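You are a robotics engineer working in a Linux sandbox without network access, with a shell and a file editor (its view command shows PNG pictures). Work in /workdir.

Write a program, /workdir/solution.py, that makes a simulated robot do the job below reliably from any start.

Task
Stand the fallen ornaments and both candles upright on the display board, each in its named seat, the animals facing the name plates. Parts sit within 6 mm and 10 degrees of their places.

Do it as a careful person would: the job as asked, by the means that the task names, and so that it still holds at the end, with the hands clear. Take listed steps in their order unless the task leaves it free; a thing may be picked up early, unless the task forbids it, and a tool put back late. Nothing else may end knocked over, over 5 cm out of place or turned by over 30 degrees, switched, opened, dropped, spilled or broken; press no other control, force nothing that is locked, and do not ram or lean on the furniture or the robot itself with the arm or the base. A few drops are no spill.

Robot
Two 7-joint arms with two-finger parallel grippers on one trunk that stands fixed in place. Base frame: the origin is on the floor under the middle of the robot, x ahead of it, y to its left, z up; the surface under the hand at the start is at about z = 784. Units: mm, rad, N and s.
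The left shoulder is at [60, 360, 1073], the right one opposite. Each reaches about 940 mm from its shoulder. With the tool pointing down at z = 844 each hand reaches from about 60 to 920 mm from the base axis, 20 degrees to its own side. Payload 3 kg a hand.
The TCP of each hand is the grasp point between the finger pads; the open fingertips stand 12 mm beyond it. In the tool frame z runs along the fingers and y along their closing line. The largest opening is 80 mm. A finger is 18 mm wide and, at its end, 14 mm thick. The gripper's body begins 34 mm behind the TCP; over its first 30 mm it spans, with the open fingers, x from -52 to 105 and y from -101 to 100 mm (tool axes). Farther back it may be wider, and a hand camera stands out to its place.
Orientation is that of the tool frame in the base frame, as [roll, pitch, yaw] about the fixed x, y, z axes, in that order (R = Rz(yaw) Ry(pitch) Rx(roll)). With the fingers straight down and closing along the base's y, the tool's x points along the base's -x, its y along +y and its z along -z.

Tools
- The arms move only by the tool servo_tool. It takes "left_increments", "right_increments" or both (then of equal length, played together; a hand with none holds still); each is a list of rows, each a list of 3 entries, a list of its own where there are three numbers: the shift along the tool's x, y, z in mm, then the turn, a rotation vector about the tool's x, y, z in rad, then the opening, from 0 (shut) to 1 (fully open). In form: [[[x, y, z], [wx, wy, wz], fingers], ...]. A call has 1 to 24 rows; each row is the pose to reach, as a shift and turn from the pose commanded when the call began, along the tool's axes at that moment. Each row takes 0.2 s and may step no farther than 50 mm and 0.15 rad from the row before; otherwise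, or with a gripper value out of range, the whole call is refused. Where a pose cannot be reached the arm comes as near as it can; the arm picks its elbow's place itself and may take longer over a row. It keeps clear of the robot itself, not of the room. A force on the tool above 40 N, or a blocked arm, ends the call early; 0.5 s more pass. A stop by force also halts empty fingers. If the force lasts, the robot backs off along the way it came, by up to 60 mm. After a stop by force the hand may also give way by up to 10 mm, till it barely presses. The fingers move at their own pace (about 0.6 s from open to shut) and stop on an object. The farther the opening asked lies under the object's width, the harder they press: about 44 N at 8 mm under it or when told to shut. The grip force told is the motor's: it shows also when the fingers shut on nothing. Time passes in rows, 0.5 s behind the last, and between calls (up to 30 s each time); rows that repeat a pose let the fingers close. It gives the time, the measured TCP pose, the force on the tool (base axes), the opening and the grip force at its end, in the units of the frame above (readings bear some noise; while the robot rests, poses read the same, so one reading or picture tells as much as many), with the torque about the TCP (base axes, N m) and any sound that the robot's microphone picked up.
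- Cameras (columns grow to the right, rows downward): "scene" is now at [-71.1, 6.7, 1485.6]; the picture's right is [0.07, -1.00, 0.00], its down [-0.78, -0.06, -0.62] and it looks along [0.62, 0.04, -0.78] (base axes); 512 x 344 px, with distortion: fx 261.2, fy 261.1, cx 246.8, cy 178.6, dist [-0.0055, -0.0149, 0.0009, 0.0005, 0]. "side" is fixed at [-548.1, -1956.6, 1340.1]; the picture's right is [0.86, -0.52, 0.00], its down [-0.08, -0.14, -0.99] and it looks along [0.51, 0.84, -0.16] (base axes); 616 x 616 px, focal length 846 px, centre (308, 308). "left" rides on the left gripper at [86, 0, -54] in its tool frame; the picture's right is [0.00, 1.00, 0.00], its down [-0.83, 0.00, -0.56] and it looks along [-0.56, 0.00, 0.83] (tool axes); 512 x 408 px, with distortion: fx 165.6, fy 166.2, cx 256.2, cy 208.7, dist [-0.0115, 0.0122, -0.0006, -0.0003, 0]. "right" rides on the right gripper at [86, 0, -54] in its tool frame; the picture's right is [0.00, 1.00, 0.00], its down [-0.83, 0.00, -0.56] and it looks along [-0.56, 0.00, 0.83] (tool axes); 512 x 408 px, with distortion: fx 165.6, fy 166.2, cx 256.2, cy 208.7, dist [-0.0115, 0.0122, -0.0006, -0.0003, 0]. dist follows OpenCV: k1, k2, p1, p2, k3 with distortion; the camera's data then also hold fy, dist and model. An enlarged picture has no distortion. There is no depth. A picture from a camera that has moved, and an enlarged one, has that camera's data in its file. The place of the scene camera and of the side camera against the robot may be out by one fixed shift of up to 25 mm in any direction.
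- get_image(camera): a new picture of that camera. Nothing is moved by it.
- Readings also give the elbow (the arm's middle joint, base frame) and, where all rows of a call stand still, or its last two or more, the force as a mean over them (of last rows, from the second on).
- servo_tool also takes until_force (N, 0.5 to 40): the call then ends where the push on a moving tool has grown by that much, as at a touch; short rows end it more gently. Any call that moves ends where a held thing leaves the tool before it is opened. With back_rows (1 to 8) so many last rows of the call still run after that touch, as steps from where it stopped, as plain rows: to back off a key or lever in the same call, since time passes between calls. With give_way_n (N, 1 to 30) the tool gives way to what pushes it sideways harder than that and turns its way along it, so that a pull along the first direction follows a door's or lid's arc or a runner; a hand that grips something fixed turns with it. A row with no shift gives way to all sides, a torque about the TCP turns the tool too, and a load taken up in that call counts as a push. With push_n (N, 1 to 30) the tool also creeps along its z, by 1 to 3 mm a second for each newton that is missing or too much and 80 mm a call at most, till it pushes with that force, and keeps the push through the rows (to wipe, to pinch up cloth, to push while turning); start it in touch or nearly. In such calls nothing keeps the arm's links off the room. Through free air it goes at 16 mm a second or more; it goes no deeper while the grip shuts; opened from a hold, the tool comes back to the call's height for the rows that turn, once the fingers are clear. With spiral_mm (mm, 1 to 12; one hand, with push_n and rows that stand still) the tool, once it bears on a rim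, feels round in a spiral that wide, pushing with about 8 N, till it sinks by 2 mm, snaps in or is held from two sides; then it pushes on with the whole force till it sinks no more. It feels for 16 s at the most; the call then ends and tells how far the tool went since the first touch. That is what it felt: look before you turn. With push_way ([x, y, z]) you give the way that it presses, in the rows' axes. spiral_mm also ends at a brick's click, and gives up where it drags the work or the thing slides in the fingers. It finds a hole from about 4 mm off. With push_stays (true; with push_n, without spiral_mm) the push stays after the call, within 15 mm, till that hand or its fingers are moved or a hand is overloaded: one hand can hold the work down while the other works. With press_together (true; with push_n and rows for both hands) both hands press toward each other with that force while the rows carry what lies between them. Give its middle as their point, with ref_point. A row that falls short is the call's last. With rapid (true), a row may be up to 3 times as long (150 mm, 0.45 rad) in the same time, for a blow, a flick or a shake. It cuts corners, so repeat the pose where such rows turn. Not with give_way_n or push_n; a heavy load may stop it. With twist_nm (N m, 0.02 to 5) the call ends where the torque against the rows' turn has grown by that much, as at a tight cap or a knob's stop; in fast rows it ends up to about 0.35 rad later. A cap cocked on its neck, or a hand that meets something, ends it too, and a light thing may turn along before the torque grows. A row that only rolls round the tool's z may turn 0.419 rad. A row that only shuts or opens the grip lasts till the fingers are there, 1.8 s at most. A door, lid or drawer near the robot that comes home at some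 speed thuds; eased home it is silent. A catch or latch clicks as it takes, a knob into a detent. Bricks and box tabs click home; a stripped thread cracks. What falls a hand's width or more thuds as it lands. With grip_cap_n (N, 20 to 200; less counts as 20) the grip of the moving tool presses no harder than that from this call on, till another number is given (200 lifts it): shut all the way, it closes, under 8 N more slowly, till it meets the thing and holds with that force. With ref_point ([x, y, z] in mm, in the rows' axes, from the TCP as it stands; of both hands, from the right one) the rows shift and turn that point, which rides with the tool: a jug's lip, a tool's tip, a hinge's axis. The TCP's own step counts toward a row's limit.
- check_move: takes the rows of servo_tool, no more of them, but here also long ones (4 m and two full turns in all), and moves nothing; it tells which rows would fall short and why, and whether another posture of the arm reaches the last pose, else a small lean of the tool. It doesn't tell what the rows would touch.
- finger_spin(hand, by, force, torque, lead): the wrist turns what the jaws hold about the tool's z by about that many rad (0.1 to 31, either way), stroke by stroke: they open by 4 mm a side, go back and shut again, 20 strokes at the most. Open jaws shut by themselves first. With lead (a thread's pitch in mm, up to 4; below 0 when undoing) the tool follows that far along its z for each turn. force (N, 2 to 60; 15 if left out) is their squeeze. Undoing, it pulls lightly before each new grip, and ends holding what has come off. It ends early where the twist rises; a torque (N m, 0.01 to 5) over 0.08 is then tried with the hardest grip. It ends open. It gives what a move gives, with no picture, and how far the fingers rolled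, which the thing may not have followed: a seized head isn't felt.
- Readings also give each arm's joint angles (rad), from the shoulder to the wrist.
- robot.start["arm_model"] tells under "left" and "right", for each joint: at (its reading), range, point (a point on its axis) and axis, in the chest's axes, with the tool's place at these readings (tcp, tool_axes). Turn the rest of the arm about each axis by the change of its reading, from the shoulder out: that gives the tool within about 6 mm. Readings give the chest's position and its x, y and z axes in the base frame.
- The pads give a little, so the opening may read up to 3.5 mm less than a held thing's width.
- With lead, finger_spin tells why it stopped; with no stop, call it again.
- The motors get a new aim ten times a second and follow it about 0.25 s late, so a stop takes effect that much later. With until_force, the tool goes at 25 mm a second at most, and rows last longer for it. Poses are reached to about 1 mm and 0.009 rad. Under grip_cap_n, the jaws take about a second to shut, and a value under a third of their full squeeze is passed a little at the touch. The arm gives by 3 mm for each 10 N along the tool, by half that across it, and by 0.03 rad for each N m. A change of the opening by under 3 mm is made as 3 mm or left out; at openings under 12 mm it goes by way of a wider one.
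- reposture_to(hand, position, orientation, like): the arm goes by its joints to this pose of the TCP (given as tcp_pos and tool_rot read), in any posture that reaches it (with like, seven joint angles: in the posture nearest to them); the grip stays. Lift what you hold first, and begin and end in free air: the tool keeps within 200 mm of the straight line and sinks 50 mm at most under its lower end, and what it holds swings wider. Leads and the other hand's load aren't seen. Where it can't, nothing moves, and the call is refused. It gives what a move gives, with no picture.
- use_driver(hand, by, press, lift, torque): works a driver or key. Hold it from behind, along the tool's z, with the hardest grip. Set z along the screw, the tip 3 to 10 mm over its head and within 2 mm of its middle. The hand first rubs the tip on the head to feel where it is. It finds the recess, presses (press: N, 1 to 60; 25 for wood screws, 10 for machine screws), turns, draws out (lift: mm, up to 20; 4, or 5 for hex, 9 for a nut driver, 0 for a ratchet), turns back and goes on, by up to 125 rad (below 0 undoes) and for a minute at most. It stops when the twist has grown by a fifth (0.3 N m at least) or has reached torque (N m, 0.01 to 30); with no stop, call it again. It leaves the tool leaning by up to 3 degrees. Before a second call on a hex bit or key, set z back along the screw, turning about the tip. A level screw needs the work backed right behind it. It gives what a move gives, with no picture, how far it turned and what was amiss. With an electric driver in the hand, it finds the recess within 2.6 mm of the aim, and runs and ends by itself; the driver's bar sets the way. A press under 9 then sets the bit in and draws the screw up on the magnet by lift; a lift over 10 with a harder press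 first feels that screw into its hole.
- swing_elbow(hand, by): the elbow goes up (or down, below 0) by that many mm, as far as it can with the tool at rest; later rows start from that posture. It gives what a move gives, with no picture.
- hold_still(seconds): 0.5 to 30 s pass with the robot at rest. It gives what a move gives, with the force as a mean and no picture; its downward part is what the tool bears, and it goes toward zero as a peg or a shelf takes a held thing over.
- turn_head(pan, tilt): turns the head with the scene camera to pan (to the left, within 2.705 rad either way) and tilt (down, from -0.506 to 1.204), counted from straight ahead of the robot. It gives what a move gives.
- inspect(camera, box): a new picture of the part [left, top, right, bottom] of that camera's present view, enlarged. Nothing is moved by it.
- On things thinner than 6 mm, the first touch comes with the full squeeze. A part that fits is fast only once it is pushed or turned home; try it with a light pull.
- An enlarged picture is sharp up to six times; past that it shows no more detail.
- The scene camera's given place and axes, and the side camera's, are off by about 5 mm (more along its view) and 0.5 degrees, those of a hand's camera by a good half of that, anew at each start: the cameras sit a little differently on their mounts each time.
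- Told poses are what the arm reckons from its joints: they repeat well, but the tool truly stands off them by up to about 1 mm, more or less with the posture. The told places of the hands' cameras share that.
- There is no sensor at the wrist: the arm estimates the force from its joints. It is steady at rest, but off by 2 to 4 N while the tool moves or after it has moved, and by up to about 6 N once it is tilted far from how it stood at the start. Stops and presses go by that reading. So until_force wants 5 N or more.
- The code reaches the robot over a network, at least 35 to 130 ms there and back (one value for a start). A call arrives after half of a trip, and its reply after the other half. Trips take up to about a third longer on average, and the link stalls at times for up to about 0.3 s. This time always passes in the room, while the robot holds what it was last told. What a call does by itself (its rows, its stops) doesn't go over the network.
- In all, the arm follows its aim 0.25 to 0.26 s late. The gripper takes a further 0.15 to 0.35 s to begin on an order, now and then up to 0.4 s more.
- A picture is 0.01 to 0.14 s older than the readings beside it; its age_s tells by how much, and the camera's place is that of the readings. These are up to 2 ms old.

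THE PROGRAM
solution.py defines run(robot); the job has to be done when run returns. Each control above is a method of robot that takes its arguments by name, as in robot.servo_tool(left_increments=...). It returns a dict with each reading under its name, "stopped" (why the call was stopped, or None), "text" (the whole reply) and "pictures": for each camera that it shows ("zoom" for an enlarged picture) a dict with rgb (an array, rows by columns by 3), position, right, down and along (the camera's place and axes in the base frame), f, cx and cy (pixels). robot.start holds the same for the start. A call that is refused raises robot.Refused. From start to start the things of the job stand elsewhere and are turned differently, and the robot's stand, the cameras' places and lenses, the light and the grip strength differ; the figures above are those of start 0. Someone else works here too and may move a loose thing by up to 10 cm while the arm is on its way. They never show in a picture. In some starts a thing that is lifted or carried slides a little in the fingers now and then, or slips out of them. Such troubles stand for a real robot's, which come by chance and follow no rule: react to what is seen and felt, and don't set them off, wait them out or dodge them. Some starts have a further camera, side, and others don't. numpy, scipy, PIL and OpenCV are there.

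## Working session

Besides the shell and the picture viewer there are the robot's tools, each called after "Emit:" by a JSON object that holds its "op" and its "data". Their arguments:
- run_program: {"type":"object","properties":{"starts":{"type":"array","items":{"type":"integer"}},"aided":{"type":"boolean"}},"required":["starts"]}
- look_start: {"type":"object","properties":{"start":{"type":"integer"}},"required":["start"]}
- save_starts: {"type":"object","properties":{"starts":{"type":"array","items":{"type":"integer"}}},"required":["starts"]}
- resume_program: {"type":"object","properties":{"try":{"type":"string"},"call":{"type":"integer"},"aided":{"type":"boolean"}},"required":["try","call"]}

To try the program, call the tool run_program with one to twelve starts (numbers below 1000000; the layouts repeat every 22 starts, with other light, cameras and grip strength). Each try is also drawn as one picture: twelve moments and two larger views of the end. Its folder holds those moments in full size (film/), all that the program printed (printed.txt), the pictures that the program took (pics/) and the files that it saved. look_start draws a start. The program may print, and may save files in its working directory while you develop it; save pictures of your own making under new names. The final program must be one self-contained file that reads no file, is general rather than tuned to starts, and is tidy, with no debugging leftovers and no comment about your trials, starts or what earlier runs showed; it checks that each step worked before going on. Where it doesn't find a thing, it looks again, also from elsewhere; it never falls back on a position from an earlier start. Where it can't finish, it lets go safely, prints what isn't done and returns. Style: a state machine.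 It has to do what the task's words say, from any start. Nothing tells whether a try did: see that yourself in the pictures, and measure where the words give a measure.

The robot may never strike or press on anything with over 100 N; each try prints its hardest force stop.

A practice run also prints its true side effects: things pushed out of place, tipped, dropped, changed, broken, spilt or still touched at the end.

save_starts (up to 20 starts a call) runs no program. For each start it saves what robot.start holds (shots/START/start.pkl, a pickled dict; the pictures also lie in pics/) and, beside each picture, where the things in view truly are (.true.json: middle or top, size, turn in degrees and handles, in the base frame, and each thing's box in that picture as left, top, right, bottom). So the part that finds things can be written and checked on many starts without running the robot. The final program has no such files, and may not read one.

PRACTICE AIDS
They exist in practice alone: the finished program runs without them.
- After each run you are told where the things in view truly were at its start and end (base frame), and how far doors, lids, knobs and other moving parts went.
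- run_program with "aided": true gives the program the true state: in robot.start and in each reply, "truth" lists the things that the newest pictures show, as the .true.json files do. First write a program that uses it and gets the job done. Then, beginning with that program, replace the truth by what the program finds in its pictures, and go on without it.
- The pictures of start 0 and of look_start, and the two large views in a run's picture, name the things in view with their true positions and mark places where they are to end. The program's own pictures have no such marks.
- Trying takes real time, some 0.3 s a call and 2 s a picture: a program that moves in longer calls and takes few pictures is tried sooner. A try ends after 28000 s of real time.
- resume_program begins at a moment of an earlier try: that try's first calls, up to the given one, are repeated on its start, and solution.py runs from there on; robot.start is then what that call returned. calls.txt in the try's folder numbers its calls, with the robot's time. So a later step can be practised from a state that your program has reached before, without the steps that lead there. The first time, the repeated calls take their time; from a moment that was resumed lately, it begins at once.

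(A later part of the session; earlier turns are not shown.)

```bash
cd /workdir && diff -rq src /tmp/src_bak_040; cat > /tmp/endchk.py <<'EOF'
import re,glob,pickle,sys,numpy as np
for run in sorted(glob.glob('/workdir/runs/040_start*')):
    d=pickle.load(open(run+'/rec.pkl','rb')); last={}
    for r in d['views']:
        for t in r['truth'] or ():
            if any(k in t['name'] for k in ('toy','gold candle','room spray','flower pot')) and 'tilt' in t and abs(t['centre'][0]-525)<60: last[t['name'],round(t['centre'][1]/40)]=t
    tilts=[t['tilt'] for t in [x for x in d['views'] if x['truth'] and x['cam']=='scene'][-1]['truth'] if any(k in t['name'] for k in ('toy','gold candle','room spray','flower pot'))]
    bad=[]
    for l in open(run+'/log.txt'):
        m=re.search(r'(locate|load) (\w+) .*err\[([^\]]*)\] tilt (\d+)/(\d+)',l)
        if m and m[2]!='pot' and (np.linalg.norm([float(x) for x in m[3].split()])>15 or abs(int(m[4])-int(m[5]))>25): bad.append(' '.join(l.split())[:130])
    print(run[-8:],'end tilts',tilts,'bad fits',len(bad)); [print('    ',b) for b in bad[:4]]
EOF
python3 /tmp/endchk.py
```

```text
start210 end tilts [0, 0, 0, 0, 0, 0, 0, 0] bad fits 0
start212 end tilts [0, 0, 0, 0, 0, 0, 0, 0] bad fits 0
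start213 end tilts [0, 0, 0, 0, 0, 0, 0, 0] bad fits 0
start214 end tilts [0, 0, 0, 0, 0, 0, 0, 0] bad fits 0
start215 end tilts [0, 0, 0, 0, 0, 0, 0, 0] bad fits 0
start216 end tilts [0, 0, 0, 0, 0, 0, 0, 0] bad fits 0
start217 end tilts [0, 0, 0, 0, 0, 0, 0, 0] bad fits 0
start218 end tilts [0, 0, 0, 0, 0, 0, 0, 0] bad fits 0
start219 end tilts [0, 0, 0, 0, 0, 0, 0, 0] bad fits 0
start220 end tilts [0, 0, 0, 0, 0, 0, 0, 0] bad fits 0
start221 end tilts [0, 0, 0, 0, 0, 0, 0, 0] bad fits 0
start222 end tilts [0, 0, 0, 0, 0, 0, 0, 0] bad fits 0
```

```bash
cd /workdir && grep -n "DROP\|TROUBLE\|HOPFAIL\|SOUND\|BOARD\|passed its limit\|WATCHSEAT\| plan " runs/040_start212/log.txt | tr -s ' ' | cut -c1-120 | grep -v "place cost\|pass_on cost" | head -50
```

```text
8: plan pot right shift cost 1.3 [ 682. -161. 835. 177. 36. 165.] at [-19. 0. 64.] lean 120 w 72
19: plan panda right pass cost 9.6 [ 679. 78. 808. -176. -7. 176.] at [18. -1. 25.] lean 100 w 53
35: HOPFAIL left [ 0.31 0.25 0.03 2.25 -0.54 0.86 0.33] [0.15 0.32 0.01 2.15 0.06 1.01 0.12] [0.11 0.33 0.06 2.15 0.05 1
36: TROUBLE the panda slipped out of the left hand
43: plan rhino right pass cost 9.6 [ 666. -34. 807. 170. 4. -175.] at [19. 1. 26.] lean 110 w 56
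74: plan lion left pass cost 13.1 [ 671. 313. 804. -175. -11. 4.] at [-1. -3. 37.] lean 90 w 26
101: plan lion left pass cost 12.9 [ 368. -23. 801. -175. -11. 119.] at [-1. -3. 37.] lean 90 w 26
132: plan spray left stand cost 5.3 [ 698. 198. 804. -177. 1. 3.] at [ 0. 0. 73.] lean 90 w 36
155: plan spray left stand cost 3.9 [369. 144. 842. 180. -60. 91.] at [ 0. 0. 60.] lean 60 w 36
179: plan candle left seat cost 1.1 [ 816. 108. 821. -179. 10. 160.] at [ 0. 0. 40.] lean 10 w 50
205: plan candle left pass cost 7.9 [812. 261. 809. 180. -34. 16.] at [ 0. -3. 30.] lean 120 w 50
237: plan tiger left pass cost 13.4 [842. -19. 804. 177. 31. 152.] at [34. 6. 29.] lean 90 w 58
253: SOUND 556 ['heard: thud']
254: HOPFAIL right [0.43 0.13 0.17 2.72 2.25 1.13 1.27] [0.43 0.05 0.12 2.57 1.63 1.08 1.12] [0.42 0.05 0.14 2.57 1.63 1
255: TROUBLE the tiger slipped out of the right hand
258: WATCHSEAT rhino 165 err[ 3.4 -1.9 -1.6] tilt 0/0 yaw 179/169.0
264: plan rhino left stand cost 5.3 [546. 185. 827. 180. -0. 169.] at [-18. 0. 34.] lean 0 w 39
288: plan rhino right stand cost 3.6 [ 374. -24. 817. -180. 0. -61.] at [ 0. 0. 36.] lean 0 w 35
317: plan tiger left pass cost 13.9 [459. 110. 823. 177. -1. 41.] at [31. -6. 29.] lean 90 w 58
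349: plan rhino left seat cost 0.7 [377. -24. 816. 180. -0. 119.] at [ 0. 0. 36.] lean 0 w 35
369: TROUBLE the rhino does not stand in its seat
382: plan panda left lay cost 24.5 [ 537. 340. 822. -180. -42. 12.] at [ 5. 0. 30.] lean 130 w 34
392: HOPFAIL left [ 0.06 0.04 -0.05 2.58 -2.55 0.24 -0.42] [ 0.26 0.11 -0.05 2.48 -2.06 0.53 -0.32] [ 0.06 0.04 -0.05 2.
393: TROUBLE the panda slipped out of the left hand
400: plan spray left seat cost 3.3 [ 369. 223. 853. -180. -40. -149.] at [ 0. 0. 73.] lean 40 w 36
424: plan panda left clear cost 8.4 [ 474. 296. 821. -169. 3. -152.] at [ 0. 6. 31.] lean 120 w 34
450: plan panda left shift cost 3.5 [ 382. 144. 802. -177. -3. 151.] at [-0. 3. 34.] lean 100 w 35
462: plan spray left clear cost 1.1 [531. 354. 855. 180. -60. 91.] at [ 0. 0. 60.] lean 60 w 36
484: plan panda right pass cost 9.0 [348. 115. 800. 177. -7. -28.] at [17. -2. 26.] lean 100 w 53
514: plan spray right pass cost 9.9 [ 365. 297. 800. 176. 0. -120.] at [ 0. -3. 46.] lean 90 w 36
544: plan pot left pass cost 9.8 [ 668. -211. 834. 178. 36. 166.] at [-19. 0. 64.] lean 120 w 72
```

```bash
cd /workdir && diff -rq src /tmp/src_bak_040; tools/build.sh && wc -l solution.py && awk 'length>135' solution.py | head; python3 -c "import ast;ast.parse(open('solution.py').read())"; grep -n "open(\|pickle\|truth\|imwrite\|np.save" solution.py | head
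```

```text
2672 /workdir/solution.py
2672 solution.py
918:    def open(self, opening):
2346:    hand.open(grasp.opening)
2389:    taker.open(grasp.opening)
2406:    hand.open(opening)
2414:        reach.hand.open(OPENING)
2650:                hand.open(max(hand.width + 12, 30))
```

Emit:
{"op": "run_program", "data": {"starts": [300,301,302,303,304,305,306,307,308,309,310,311], "aided": false}}

```text
start 300: the program ran to its end; ended at 1023 s after 621 calls; force stops 0; side effects: none; picture: runs/041_start300/film.png
truly, at the start (base frame, mm): room spray bottle middle [679.0, 197.0, 806.0], turned -86.0 degrees; toy panda middle [675.0, 82.0, 807.0], turned -3.0 degrees; toy rhino middle [672.0, -35.0, 809.0], turned -173.0 degrees; gold candle middle [815.0, 262.0, 809.0], turned -74.0 degrees; gold candle middle [817.0, 109.0, 815.0], turned -73.0 degrees; toy lion middle [679.0, 309.0, 803.0], turned 5.0 degrees; toy tiger middle [864.0, -30.0, 801.0], turned 154.0 degrees; artificial flower pot middle [763.0, -225.0, 877.0], turned -104.0 degrees; display board middle [518.0, 65.0, 792.0], turned -90.0 degrees; flat tray middle [676.0, 137.0, 788.0], turned -91.0 degrees; lighter trigger middle [472.0, 893.0, 794.0], slid to -0.0 (shut 0.0, open 7.0); candle snuffer middle [537.0, 708.0, 802.0], turned -88.0 degrees; gas lighter middle [475.0, 862.0, 794.0], turned -90.0 degrees
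truly, at the end (base frame, mm): room spray bottle middle [529.0, 354.0, 849.0], turned 0.0 degrees; toy panda middle [515.0, 271.0, 823.0], turned 180.0 degrees; toy rhino middle [516.0, 188.0, 823.0], turned 180.0 degrees; gold candle middle [529.0, 22.0, 826.0], turned 36.0 degrees; gold candle middle [528.0, 106.0, 826.0], turned -83.0 degrees; toy lion middle [522.0, -57.0, 826.0], turned -180.0 degrees; toy tiger middle [519.0, -134.0, 825.0], turned 180.0 degrees; artificial flower pot middle [489.0, -182.0, 958.0], turned 180.0 degrees
truly, parts that move: lighter trigger slides from 0 (shut) to 7 (open) mm: -0 at the start, -0 to -0 on the way, -0 at the end; air freshener lid turns from 0 (shut) to 92 (open) degrees: -0 at the start, -0 to -0 on the way, -0 at the end; socket switch turns from -6 (shut) to 6 (open) degrees: -6 at the start, -6 to -6 on the way, -6 at the end; small spray bottle trigger turns from 0 (shut) to 20 (open) degrees: -0 at the start, -0 to -0 on the way, -0 at the end; air freshener lid catch slides from 0 (shut) to 4 (open) mm: -0 at the start, -0 to -0 on the way, -0 at the end; spray button slides from 0 (shut) to 2 (open) mm: -0 at the start, -0 to -0 on the way, -0 at the end
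the panda stands in its seat
the rhino stands in its seat
the lion stands in its seat
the spray stands in its seat
the candle stands in its seat
the candle stands in its seat
the tiger stands in its seat
the pot stands in its seat
All things stand in their seats.

start 301: the program ran to its end; ended at 1137 s after 675 calls; force stops 0; side effects: none; picture: runs/041_start301/film.png
truly, at the start (base frame, mm): room spray bottle middle [674.0, 191.0, 806.0], turned -85.0 degrees; toy panda middle [672.0, 75.0, 807.0], turned -2.0 degrees; toy rhino middle [671.0, -42.0, 809.0], turned -172.0 degrees; gold candle middle [806.0, 221.0, 809.0], turned -82.0 degrees; gold candle middle [801.0, 108.0, 815.0], turned -96.0 degrees; toy lion middle [672.0, 302.0, 803.0], turned 6.0 degrees; toy tiger middle [857.0, 9.0, 801.0], turned 174.0 degrees; artificial flower pot middle [763.0, -225.0, 877.0], turned -104.0 degrees; display board middle [518.0, 65.0, 792.0], turned -90.0 degrees; lighter trigger middle [472.0, 893.0, 794.0], slid to -0.0 (shut 0.0, open 7.0); candle snuffer middle [537.0, 708.0, 802.0], turned -88.0 degrees; gas lighter middle [475.0, 862.0, 794.0], turned -90.0 degrees; flat tray middle [672.0, 130.0, 788.0], turned -90.0 degrees
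truly, at the end (base frame, mm): room spray bottle middle [529.0, 354.0, 849.0], turned 0.0 degrees; toy panda middle [515.0, 272.0, 823.0], turned 180.0 degrees; toy rhino middle [516.0, 188.0, 823.0], turned 180.0 degrees; gold candle middle [529.0, 23.0, 826.0], turned 35.0 degrees; gold candle middle [529.0, 106.0, 826.0], turned -96.0 degrees; toy lion middle [523.0, -58.0, 826.0], turned 179.0 degrees; toy tiger middle [521.0, -134.0, 825.0], turned -179.0 degrees; artificial flower pot middle [489.0, -182.0, 958.0], turned 180.0 degrees
truly, parts that move: lighter trigger slides from 0 (shut) to 7 (open) mm: -0 at the start, -0 to -0 on the way, -0 at the end; air freshener lid turns from 0 (shut) to 92 (open) degrees: -0 at the start, -0 to -0 on the way, -0 at the end; socket switch turns from -6 (shut) to 6 (open) degrees: -6 at the start, -6 to -6 on the way, -6 at the end; small spray bottle trigger turns from 0 (shut) to 20 (open) degrees: -0 at the start, -0 to -0 on the way, -0 at the end; air freshener switch slides from 0 (shut) to 14 (open) mm: 0 at the start, 0 to 0 on the way, 0 at the end
the panda stands in its seat
the lion stands in its seat
the spray stands in its seat
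the candle stands in its seat
the candle stands in its seat
the tiger stands in its seat
the rhino stands in its seat
the pot stands in its seat
All things stand in their seats.

start 302: the program ran to its end; ended at 1173 s after 684 calls; force stops 0; side effects: tiger on the floor; picture: runs/041_start302/film.png
truly, at the start (base frame, mm): room spray bottle middle [674.0, 191.0, 806.0], turned -85.0 degrees; toy panda middle [672.0, 75.0, 807.0], turned -2.0 degrees; toy rhino middle [671.0, -42.0, 809.0], turned -172.0 degrees; gold candle middle [824.0, 199.0, 809.0], turned -89.0 degrees; gold candle middle [816.0, 75.0, 815.0], turned -74.0 degrees; toy lion middle [672.0, 302.0, 803.0], turned 6.0 degrees; toy tiger middle [852.0, -52.0, 801.0], turned 171.0 degrees; artificial flower pot middle [763.0, -225.0, 877.0], turned -104.0 degrees; display board middle [518.0, 65.0, 792.0], turned -90.0 degrees; lighter trigger middle [472.0, 893.0, 794.0], slid to -0.0 (shut 0.0, open 7.0); candle snuffer middle [537.0, 708.0, 802.0], turned -88.0 degrees; gas lighter middle [475.0, 862.0, 794.0], turned -90.0 degrees; flat tray middle [672.0, 130.0, 788.0], turned -90.0 degrees
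truly, at the end (base frame, mm): room spray bottle middle [529.0, 353.0, 849.0], turned 0.0 degrees; toy panda middle [514.0, 272.0, 823.0], turned -180.0 degrees; toy rhino middle [516.0, 189.0, 823.0], turned 180.0 degrees; gold candle middle [529.0, 23.0, 826.0], turned 65.0 degrees; gold candle middle [528.0, 106.0, 826.0], turned -74.0 degrees; toy lion middle [522.0, -58.0, 826.0], turned 180.0 degrees; toy tiger middle [498.0, -763.0, 17.0], turned 90.0 degrees; artificial flower pot middle [488.0, -182.0, 958.0], turned 180.0 degrees
truly, parts that move: lighter trigger slides from 0 (shut) to 7 (open) mm: -0 at the start, -0 to -0 on the way, -0 at the end; air freshener lid turns from 0 (shut) to 92 (open) degrees: -0 at the start, -0 to -0 on the way, -0 at the end; spray button slides from 0 (shut) to 2 (open) mm: -0 at the start, -0 to -0 on the way, -0 at the end; socket switch turns from -6 (shut) to 6 (open) degrees: -6 at the start, -6 to -6 on the way, -6 at the end; small spray bottle trigger turns from 0 (shut) to 20 (open) degrees: -0 at the start, -0 to -0 on the way, -0 at the end
the panda stands in its seat
the rhino stands in its seat
the lion stands in its seat
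the spray stands in its seat
the candle stands in its seat
the candle stands in its seat
place: the tiger slipped out of the left hand
the pot stands in its seat
Not done: tiger

start 303: the program ran to its end; ended at 1618 s after 916 calls; force stops 0; side effects: none; picture: runs/041_start303/film.png
truly, at the start (base frame, mm): room spray bottle middle [681.0, 198.0, 806.0], turned -86.0 degrees; toy panda middle [677.0, 83.0, 807.0], turned -3.0 degrees; toy rhino middle [674.0, -34.0, 809.0], turned -173.0 degrees; gold candle middle [839.0, 149.0, 809.0], turned -82.0 degrees; gold candle middle [811.0, 63.0, 815.0], turned -82.0 degrees; toy lion middle [681.0, 310.0, 803.0], turned 5.0 degrees; toy tiger middle [860.0, -35.0, 801.0], turned 162.0 degrees; artificial flower pot middle [763.0, -225.0, 877.0], turned -104.0 degrees; display board middle [518.0, 65.0, 792.0], turned -90.0 degrees; candle snuffer middle [537.0, 708.0, 802.0], turned -88.0 degrees; gas lighter middle [475.0, 862.0, 794.0], turned -90.0 degrees
truly, at the end (base frame, mm): room spray bottle middle [528.0, 354.0, 849.0], turned 0.0 degrees; toy panda middle [515.0, 272.0, 823.0], turned 180.0 degrees; toy rhino middle [516.0, 189.0, 823.0], turned 180.0 degrees; gold candle middle [529.0, 23.0, 826.0], turned -17.0 degrees; gold candle middle [529.0, 106.0, 826.0], turned -145.0 degrees; toy lion middle [524.0, -59.0, 826.0], turned -176.0 degrees; toy tiger middle [522.0, -133.0, 825.0], turned -180.0 degrees; artificial flower pot middle [328.0, -17.0, 947.0], turned -116.0 degrees
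truly, parts that move: air freshener lid turns from 0 (shut) to 92 (open) degrees: -0 at the start, -0 to -0 on the way, -0 at the end; socket switch turns from -6 (shut) to 6 (open) degrees: -6 at the start, -6 to -5.9 on the way, -5.9 at the end; small spray bottle trigger turns from 0 (shut) to 20 (open) degrees: -0 at the start, -0 to -0 on the way, -0 at the end; spray button slides from 0 (shut) to 2 (open) mm: -0 at the start, -0 to -0 on the way, -0 at the end; air freshener lid catch slides from 0 (shut) to 4 (open) mm: -0 at the start, -0 to -0 on the way, -0 at the end
the panda stands in its seat
the lion stands in its seat
the spray stands in its seat
lift: the candle slipped out of the left hand
the rhino stands in its seat
the tiger stands in its seat
the candle stands in its seat
the candle stands in its seat
pass_on: the pot slipped out of the left hand
the tiger stands in its seat
pass_on: no clear way for the left hand
recover: no clear way for the left hand
recover: no clear way for the left hand
recover: no clear way for the left hand
recover: no clear way for the left hand
recover: no clear way for the left hand
recover: no clear way for the left hand
recover: no clear way for the left hand
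recover: no clear way for the left hand
recover: no clear way for the left hand
recover: no clear way for the left hand
recover: no clear way for the left hand
recover: no clear way for the left hand
recover: no clear way for the left hand
abandon: there was no way on for the pot
Not done: pot

start 304: the program ran to its end; ended at 1044 s after 643 calls; force stops 0; side effects: none; picture: runs/041_start304/film.png
truly, at the start (base frame, mm): room spray bottle middle [674.0, 141.0, 806.0], turned -85.0 degrees; toy panda middle [672.0, 25.0, 807.0], turned -2.0 degrees; toy rhino middle [671.0, -92.0, 809.0], turned -172.0 degrees; gold candle middle [836.0, 146.0, 809.0], turned -91.0 degrees; gold candle middle [792.0, 58.0, 815.0], turned -86.0 degrees; toy lion middle [672.0, 252.0, 803.0], turned 6.0 degrees; toy tiger middle [872.0, -87.0, 801.0], turned 167.0 degrees; artificial flower pot middle [763.0, -275.0, 877.0], turned -104.0 degrees; lighter trigger middle [472.0, 843.0, 794.0], slid to -0.0 (shut 0.0, open 7.0); display board middle [518.0, 15.0, 792.0], turned -90.0 degrees; gas lighter middle [475.0, 812.0, 794.0], turned -90.0 degrees; candle snuffer middle [537.0, 658.0, 802.0], turned -88.0 degrees
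truly, at the end (base frame, mm): room spray bottle middle [529.0, 304.0, 849.0], turned 0.0 degrees; toy panda middle [515.0, 221.0, 823.0], turned 180.0 degrees; toy rhino middle [517.0, 139.0, 823.0], turned 180.0 degrees; gold candle middle [530.0, -27.0, 826.0], turned -84.0 degrees; gold candle middle [530.0, 56.0, 826.0], turned -96.0 degrees; toy lion middle [523.0, -109.0, 826.0], turned 180.0 degrees; toy tiger middle [521.0, -184.0, 825.0], turned -180.0 degrees; artificial flower pot middle [489.0, -231.0, 958.0], turned 180.0 degrees; candle snuffer middle [537.0, 658.0, 802.0], turned -88.0 degrees
truly, parts that move: lighter trigger slides from 0 (shut) to 7 (open) mm: -0 at the start, -0 to -0 on the way, -0 at the end; air freshener lid catch slides from 0 (shut) to 4 (open) mm: -0 at the start, -0 to -0 on the way, -0 at the end; air freshener lid turns from 0 (shut) to 92 (open) degrees: -0 at the start, -0 to -0 on the way, -0 at the end; spray button slides from 0 (shut) to 2 (open) mm: -0 at the start, -0 to -0 on the way, -0 at the end; air freshener switch slides from 0 (shut) to 14 (open) mm: 0 at the start, 0 to 0 on the way, 0 at the end; socket switch turns from -6 (shut) to 6 (open) degrees: -6 at the start, -6 to -6 on the way, -6 at the end; small spray bottle trigger turns from 0 (shut) to 20 (open) degrees: -0 at the start, -0 to -0 on the way, -0 at the end
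the panda stands in its seat
the rhino stands in its seat
the lion stands in its seat
place: the spray slipped out of the left hand
the spray stands in its seat
the candle stands in its seat
the tiger stands in its seat
the candle stands in its seat
the pot stands in its seat
All things stand in their seats.

start 305: the program ran to its end; ended at 1349 s after 770 calls; force stops 0; side effects: none; picture: runs/041_start305/film.png
truly, at the start (base frame, mm): room spray bottle middle [682.0, 238.0, 806.0], turned -85.0 degrees; toy panda middle [680.0, 123.0, 807.0], turned -2.0 degrees; toy rhino middle [679.0, 5.0, 809.0], turned -172.0 degrees; gold candle middle [806.0, 238.0, 809.0], turned -84.0 degrees; gold candle middle [793.0, 157.0, 815.0], turned -89.0 degrees; toy lion middle [681.0, 350.0, 803.0], turned 6.0 degrees; toy tiger middle [853.0, 14.0, 801.0], turned 168.0 degrees; artificial flower pot middle [763.0, -175.0, 877.0], turned -104.0 degrees; display board middle [518.0, 115.0, 792.0], turned -90.0 degrees; flat tray middle [680.0, 177.0, 788.0], turned -90.0 degrees
truly, at the end (base frame, mm): room spray bottle middle [529.0, 407.0, 849.0], turned 0.0 degrees; toy panda middle [517.0, 324.0, 823.0], turned -180.0 degrees; toy rhino middle [518.0, 242.0, 823.0], turned 180.0 degrees; gold candle middle [529.0, 76.0, 826.0], turned -53.0 degrees; gold candle middle [529.0, 158.0, 826.0], turned -99.0 degrees; toy lion middle [522.0, -6.0, 826.0], turned 180.0 degrees; toy tiger middle [521.0, -82.0, 825.0], turned 180.0 degrees; artificial flower pot middle [488.0, -132.0, 958.0], turned 180.0 degrees
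truly, parts that move: small spray bottle trigger turns from 0 (shut) to 20 (open) degrees: -0 at the start, -0 to -0 on the way, -0 at the end; air freshener lid turns from 0 (shut) to 92 (open) degrees: -0 at the start, -0 to -0 on the way, -0 at the end; air freshener lid catch slides from 0 (shut) to 4 (open) mm: -0 at the start, -0 to -0 on the way, -0 at the end; socket switch turns from -6 (shut) to 6 (open) degrees: -6 at the start, -6 to -6 on the way, -6 at the end
the panda stands in its seat
the lion stands in its seat
the spray stands in its seat
the candle stands in its seat
the candle stands in its seat
pick: the right hand met something on its way to the rhino
the rhino stands in its seat
the tiger stands in its seat
the pot stands in its seat
All things stand in their seats.

start 306: the program ran to its end; ended at 1387 s after 823 calls; force stops 0; side effects: none; picture: runs/041_start306/film.png
truly, at the start (base frame, mm): room spray bottle middle [674.0, 41.0, 806.0], turned -85.0 degrees; toy panda middle [672.0, -75.0, 807.0], turned -2.0 degrees; toy rhino middle [671.0, -192.0, 809.0], turned -172.0 degrees; gold candle middle [823.0, 64.0, 809.0], turned -65.0 degrees; gold candle middle [786.0, -62.0, 815.0], turned -86.0 degrees; toy lion middle [672.0, 153.0, 803.0], turned 6.0 degrees; toy tiger middle [857.0, -184.0, 801.0], turned 163.0 degrees; artificial flower pot middle [763.0, -375.0, 877.0], turned -104.0 degrees; display board middle [518.0, -85.0, 792.0], turned -90.0 degrees; flat tray middle [672.0, -20.0, 788.0], turned -90.0 degrees
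truly, at the end (base frame, mm): room spray bottle middle [529.0, 204.0, 849.0], turned 90.0 degrees; toy panda middle [515.0, 122.0, 823.0], turned -180.0 degrees; toy rhino middle [517.0, 39.0, 823.0], turned -180.0 degrees; gold candle middle [528.0, -45.0, 826.0], turned 5.0 degrees; gold candle middle [529.0, -128.0, 826.0], turned -75.0 degrees; toy lion middle [522.0, -207.0, 826.0], turned 180.0 degrees; toy tiger middle [521.0, -284.0, 825.0], turned -180.0 degrees; artificial flower pot middle [488.0, -332.0, 958.0], turned 180.0 degrees; candle snuffer middle [537.0, 559.0, 802.0], turned -88.0 degrees
truly, parts that move: air freshener lid turns from 0 (shut) to 92 (open) degrees: -0 at the start, -0 to -0 on the way, -0 at the end; socket switch turns from -6 (shut) to 6 (open) degrees: -6 at the start, -6 to -6 on the way, -6 at the end; air freshener lid catch slides from 0 (shut) to 4 (open) mm: -0 at the start, -0 to -0 on the way, -0 at the end; spray button slides from 0 (shut) to 2 (open) mm: -0 at the start, -0 to -0 on the way, -0 at the end
the panda stands in its seat
the lion stands in its seat
place: the spray slipped out of the left hand
the spray stands in its seat
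the candle stands in its seat
the candle stands in its seat
the rhino stands in its seat
the tiger stands in its seat
the pot stands in its seat
All things stand in their seats.

start 307: the program ran to its end; ended at 1303 s after 759 calls; force stops 0; side effects: none; picture: runs/041_start307/film.png
truly, at the start (base frame, mm): room spray bottle middle [674.0, 191.0, 806.0], turned -85.0 degrees; toy panda middle [672.0, 75.0, 807.0], turned -2.0 degrees; toy rhino middle [671.0, -42.0, 809.0], turned -172.0 degrees; gold candle middle [828.0, 243.0, 809.0], turned -49.0 degrees; gold candle middle [799.0, 116.0, 815.0], turned -87.0 degrees; toy lion middle [672.0, 302.0, 803.0], turned 6.0 degrees; toy tiger middle [868.0, -25.0, 801.0], turned 154.0 degrees; artificial flower pot middle [763.0, -225.0, 877.0], turned -104.0 degrees; lighter trigger middle [472.0, 893.0, 794.0], slid to -0.0 (shut 0.0, open 7.0); candle snuffer middle [537.0, 708.0, 802.0], turned -88.0 degrees; gas lighter middle [475.0, 862.0, 794.0], turned -90.0 degrees; display board middle [518.0, 65.0, 792.0], turned -90.0 degrees
truly, at the end (base frame, mm): room spray bottle middle [529.0, 354.0, 849.0], turned 3.0 degrees; toy panda middle [515.0, 272.0, 823.0], turned 180.0 degrees; toy rhino middle [518.0, 189.0, 823.0], turned -180.0 degrees; gold candle middle [529.0, 23.0, 826.0], turned 35.0 degrees; gold candle middle [530.0, 106.0, 826.0], turned -87.0 degrees; toy lion middle [522.0, -57.0, 826.0], turned 180.0 degrees; toy tiger middle [521.0, -133.0, 825.0], turned 180.0 degrees; artificial flower pot middle [488.0, -182.0, 958.0], turned 180.0 degrees
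truly, parts that move: lighter trigger slides from 0 (shut) to 7 (open) mm: -0 at the start, -0 to -0 on the way, -0 at the end; air freshener lid turns from 0 (shut) to 92 (open) degrees: -0 at the start, -0 to -0 on the way, -0 at the end; socket switch turns from -6 (shut) to 6 (open) degrees: -6 at the start, -6 to -6 on the way, -6 at the end; small spray bottle trigger turns from 0 (shut) to 20 (open) degrees: -0 at the start, -0 to -0 on the way, -0 at the end; air freshener switch slides from 0 (shut) to 14 (open) mm: 0 at the start, 0 to 0 on the way, 0 at the end
place: the panda slipped out of the left hand
pass_on: the panda slipped out of the right hand
the panda stands in its seat
the rhino stands in its seat
the lion stands in its seat
the spray stands in its seat
the candle stands in its seat
the candle stands in its seat
the tiger stands in its seat
the pot stands in its seat
All things stand in their seats.

start 308: the program ran to its end; ended at 1087 s after 660 calls; force stops 0; side effects: none; picture: runs/041_start308/film.png
truly, at the start (base frame, mm): room spray bottle middle [678.0, 117.0, 806.0], turned -84.0 degrees; toy panda middle [678.0, 2.0, 807.0], turned -1.0 degrees; toy rhino middle [680.0, -116.0, 809.0], turned -170.0 degrees; gold candle middle [834.0, 128.0, 809.0], turned -79.0 degrees; gold candle middle [795.0, -37.0, 815.0], turned -87.0 degrees; toy lion middle [674.0, 229.0, 803.0], turned 7.0 degrees; toy tiger middle [858.0, -136.0, 801.0], turned 158.0 degrees; artificial flower pot middle [763.0, -325.0, 877.0], turned -104.0 degrees; lighter trigger middle [472.0, 793.0, 794.0], slid to -0.0 (shut 0.0, open 7.0); gas lighter middle [475.0, 763.0, 794.0], turned -90.0 degrees; candle snuffer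 middle [537.0, 609.0, 802.0], turned -88.0 degrees; display board middle [518.0, -35.0, 792.0], turned -90.0 degrees; sponge middle [615.0, 760.0, 800.0]
truly, at the end (base frame, mm): room spray bottle middle [530.0, 254.0, 849.0], turned 180.0 degrees; toy panda middle [515.0, 171.0, 823.0], turned 180.0 degrees; toy rhino middle [516.0, 88.0, 823.0], turned 180.0 degrees; gold candle middle [529.0, 5.0, 826.0], turned 35.0 degrees; gold candle middle [529.0, -77.0, 826.0], turned -97.0 degrees; toy lion middle [521.0, -158.0, 826.0], turned 180.0 degrees; toy tiger middle [521.0, -236.0, 825.0], turned -180.0 degrees; artificial flower pot middle [489.0, -282.0, 958.0], turned 180.0 degrees; candle snuffer middle [537.0, 609.0, 802.0], turned -88.0 degrees
truly, parts that move: lighter trigger slides from 0 (shut) to 7 (open) mm: -0 at the start, -0 to -0 on the way, -0 at the end; air freshener lid turns from 0 (shut) to 92 (open) degrees: -0 at the start, -0 to -0 on the way, -0 at the end; socket switch turns from -6 (shut) to 6 (open) degrees: -6 at the start, -6 to -6 on the way, -6 at the end; small spray bottle trigger turns from 0 (shut) to 20 (open) degrees: -0 at the start, -0 to -0 on the way, -0 at the end; air freshener lid catch slides from 0 (shut) to 4 (open) mm: -0 at the start, -0 to -0 on the way, -0 at the end
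the panda stands in its seat
the rhino stands in its seat
the lion stands in its seat
the spray stands in its seat
the candle stands in its seat
the tiger stands in its seat
the candle stands in its seat
the pot stands in its seat
All things stand in their seats.

start 309: the program ran to its end; ended at 1119 s after 646 calls; force stops 0; side effects: none; picture: runs/041_start309/film.png
truly, at the start (base frame, mm): room spray bottle middle [673.0, 214.0, 806.0], turned -86.0 degrees; toy panda middle [670.0, 99.0, 807.0], turned -3.0 degrees; toy rhino middle [668.0, -19.0, 809.0], turned -172.0 degrees; gold candle middle [840.0, 207.0, 809.0], turned -89.0 degrees; gold candle middle [813.0, 97.0, 815.0], turned -61.0 degrees; toy lion middle [673.0, 326.0, 803.0], turned 5.0 degrees; toy tiger middle [852.0, -15.0, 801.0], turned 171.0 degrees; artificial flower pot middle [763.0, -225.0, 877.0], turned -104.0 degrees; lighter trigger middle [472.0, 893.0, 794.0], slid to -0.0 (shut 0.0, open 7.0); gas lighter middle [475.0, 862.0, 794.0], turned -90.0 degrees; candle snuffer middle [537.0, 708.0, 802.0], turned -88.0 degrees; display board middle [518.0, 65.0, 792.0], turned -90.0 degrees; top desk drawer middle [389.0, 816.0, 647.0], slid to 0.0 (shut 0.0, open 360.0)
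truly, at the end (base frame, mm): room spray bottle middle [530.0, 354.0, 849.0], turned 0.0 degrees; toy panda middle [515.0, 272.0, 823.0], turned 180.0 degrees; toy rhino middle [517.0, 188.0, 823.0], turned 180.0 degrees; gold candle middle [530.0, 23.0, 826.0], turned -54.0 degrees; gold candle middle [529.0, 105.0, 826.0], turned -1.0 degrees; toy lion middle [523.0, -58.0, 826.0], turned -180.0 degrees; toy tiger middle [522.0, -136.0, 825.0], turned -180.0 degrees; artificial flower pot middle [489.0, -182.0, 958.0], turned 179.0 degrees
truly, parts that move: lighter trigger slides from 0 (shut) to 7 (open) mm: -0 at the start, -0 to -0 on the way, -0 at the end; top desk drawer slides from 0 (shut) to 360 (open) mm: 0 at the start, 0 to 0 on the way, 0 at the end; air freshener lid turns from 0 (shut) to 92 (open) degrees: -0 at the start, -0 to -0 on the way, -0 at the end; socket switch turns from -6 (shut) to 6 (open) degrees: -6 at the start, -6 to -6 on the way, -6 at the end; spray button slides from 0 (shut) to 2 (open) mm: -0 at the start, -0 to -0 on the way, -0 at the end; air freshener switch slides from 0 (shut) to 14 (open) mm: 0 at the start, 0 to 0 on the way, 0 at the end
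the panda stands in its seat
the lion stands in its seat
the spray stands in its seat
the candle stands in its seat
the candle stands in its seat
the rhino stands in its seat
the tiger stands in its seat
the pot stands in its seat
All things stand in their seats.

start 310: the program ran to its end; ended at 1198 s after 701 calls; force stops 0; side effects: none; picture: runs/041_start310/film.png
truly, at the start (base frame, mm): room spray bottle middle [681.0, 213.0, 806.0], turned -84.0 degrees; toy panda middle [680.0, 98.0, 807.0], turned -1.0 degrees; toy rhino middle [681.0, -20.0, 809.0], turned -171.0 degrees; gold candle middle [822.0, 230.0, 809.0], turned -84.0 degrees; gold candle middle [816.0, 81.0, 815.0], turned -113.0 degrees; toy lion middle [678.0, 325.0, 803.0], turned 6.0 degrees; toy tiger middle [851.0, -22.0, 801.0], turned 164.0 degrees; artificial flower pot middle [763.0, -225.0, 877.0], turned -104.0 degrees; lighter trigger middle [472.0, 893.0, 794.0], slid to -0.0 (shut 0.0, open 7.0); display board middle [518.0, 65.0, 792.0], turned -90.0 degrees; candle snuffer middle [537.0, 708.0, 802.0], turned -88.0 degrees; gas lighter middle [475.0, 862.0, 794.0], turned -90.0 degrees
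truly, at the end (base frame, mm): room spray bottle middle [529.0, 354.0, 849.0], turned 0.0 degrees; toy panda middle [516.0, 271.0, 823.0], turned 180.0 degrees; toy rhino middle [517.0, 188.0, 823.0], turned -180.0 degrees; gold candle middle [528.0, 22.0, 826.0], turned 66.0 degrees; gold candle middle [528.0, 106.0, 826.0], turned -113.0 degrees; toy lion middle [523.0, -59.0, 826.0], turned -180.0 degrees; toy tiger middle [520.0, -136.0, 825.0], turned -180.0 degrees; artificial flower pot middle [489.0, -182.0, 958.0], turned 180.0 degrees
truly, parts that move: lighter trigger slides from 0 (shut) to 7 (open) mm: -0 at the start, -0 to -0 on the way, -0 at the end; small spray bottle trigger turns from 0 (shut) to 20 (open) degrees: -0 at the start, -0 to -0 on the way, -0 at the end; air freshener lid turns from 0 (shut) to 92 (open) degrees: -0 at the start, -0 to -0 on the way, -0 at the end; air freshener switch slides from 0 (shut) to 14 (open) mm: 0 at the start, 0 to 0 on the way, 0 at the end; socket switch turns from -6 (shut) to 6 (open) degrees: -6 at the start, -6 to -6 on the way, -6 at the end; air freshener lid catch slides from 0 (shut) to 4 (open) mm: -0 at the start, -0 to -0 on the way, -0 at the end; spray button slides from 0 (shut) to 2 (open) mm: -0 at the start, -0 to -0 on the way, -0 at the end
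the panda stands in its seat
the lion stands in its seat
the spray stands in its seat
the candle stands in its seat
the candle stands in its seat
the rhino stands in its seat
place: the tiger slipped out of the right hand
the tiger stands in its seat
the pot stands in its seat
All things stand in their seats.

start 311: the program ran to its end; ended at 1239 s after 729 calls; force stops 0; side effects: none; picture: runs/041_start311/film.png
truly, at the start (base frame, mm): room spray bottle middle [679.0, 190.0, 806.0], turned -85.0 degrees; toy panda middle [677.0, 75.0, 807.0], turned -2.0 degrees; toy rhino middle [677.0, -43.0, 809.0], turned -171.0 degrees; gold candle middle [833.0, 207.0, 809.0], turned -86.0 degrees; gold candle middle [809.0, 63.0, 815.0], turned -107.0 degrees; toy lion middle [677.0, 302.0, 803.0], turned 6.0 degrees; toy tiger middle [852.0, -47.0, 801.0], turned 165.0 degrees; artificial flower pot middle [763.0, -225.0, 877.0], turned -104.0 degrees; lighter trigger middle [472.0, 893.0, 794.0], slid to -0.0 (shut 0.0, open 7.0); candle snuffer middle [537.0, 708.0, 802.0], turned -88.0 degrees; gas lighter middle [475.0, 862.0, 794.0], turned -90.0 degrees; display board middle [518.0, 65.0, 792.0], turned -90.0 degrees; top desk drawer middle [389.0, 816.0, 647.0], slid to 0.0 (shut 0.0, open 360.0)
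truly, at the end (base frame, mm): room spray bottle middle [530.0, 354.0, 849.0], turned -180.0 degrees; toy panda middle [516.0, 272.0, 823.0], turned 180.0 degrees; toy rhino middle [516.0, 190.0, 823.0], turned 180.0 degrees; gold candle middle [528.0, 21.0, 826.0], turned 36.0 degrees; gold candle middle [529.0, 106.0, 826.0], turned -127.0 degrees; toy lion middle [522.0, -58.0, 826.0], turned 180.0 degrees; toy tiger middle [521.0, -134.0, 825.0], turned 180.0 degrees; artificial flower pot middle [489.0, -182.0, 958.0], turned 180.0 degrees
truly, parts that move: lighter trigger slides from 0 (shut) to 7 (open) mm: -0 at the start, -0 to -0 on the way, -0 at the end; top desk drawer slides from 0 (shut) to 360 (open) mm: 0 at the start, 0 to 0 on the way, 0 at the end; air freshener lid turns from 0 (shut) to 92 (open) degrees: -0 at the start, -0 to -0 on the way, -0 at the end; socket switch turns from -6 (shut) to 6 (open) degrees: -6 at the start, -6 to -6 on the way, -6 at the end; air freshener lid catch slides from 0 (shut) to 4 (open) mm: -0 at the start, -0 to -0 on the way, -0 at the end; air freshener switch slides from 0 (shut) to 14 (open) mm: 0 at the start, 0 to 0 on the way, 0 at the end
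place: the panda slipped out of the left hand
the panda stands in its seat
the rhino stands in its seat
the lion stands in its seat
place: the spray slipped out of the left hand
the spray stands in its seat
the candle stands in its seat
the tiger stands in its seat
the candle stands in its seat
the pot stands in its seat
All things stand in their seats.
```

```bash
cd /workdir && ls runs/041_start302 runs/041_start303 && cat runs/041_start302/printed.txt && wc -l src/*.py && ls tools dev
```

```text
runs/041_start302:
calls.txt
film
film.png
pics
printed.txt
solution.py

runs/041_start303:
calls.txt
film
film.png
pics
printed.txt
solution.py
the panda stands in its seat
the rhino stands in its seat
the lion stands in its seat
the spray stands in its seat
the candle stands in its seat
the candle stands in its seat
place: the tiger slipped out of the left hand
the pot stands in its seat
Not done: tiger
   176 src/10_geometry.py
   164 src/30_arm.py
   289 src/35_shapes.py
    44 src/36_room.py
   257 src/40_hand.py
   180 src/50_camera.py
    94 src/52_board.py
   325 src/54_finder.py
   102 src/60_cell.py
    93 src/62_reach.py
   108 src/64_survey.py
   203 src/66_search.py
   282 src/70_plans.py
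   173 src/80_skills.py
   182 src/90_job.py
  2672 total
dev:
base.py
bench_body.py
big.py
bundle.py
chain.py
collect.py
common.py
drop.py
e1.py
e2.py
e3.py
e4.py
e5.py
e6.py
e7.py
e8.py
e9.py
ev1.py
f1.py
fake.py
farheld.py
full.py
groups.py
kin.py
minicell.py
offline.py
only.py
phdbg.py
phview.py
plan0.py
play.py
playlib.py
potfit.py
potheld.py
potrest.py
pv.py
record.py
resume.py
sag.py
smallheld.py
trace.py
turn.py
view.py
viewf.py

tools:
ba.py
brief.sh
build.sh
cam.py
carve.py
fitlib.py
flowers.npy
grid.py
lg
mont.py
ph.sh
pm.py
poses0.pkl
poses1.pkl
recal.pkl
rests.py
run.sh
runold.sh
shapes0.py
shapes1.pkl
sub.py
summ.py
t1.py
```

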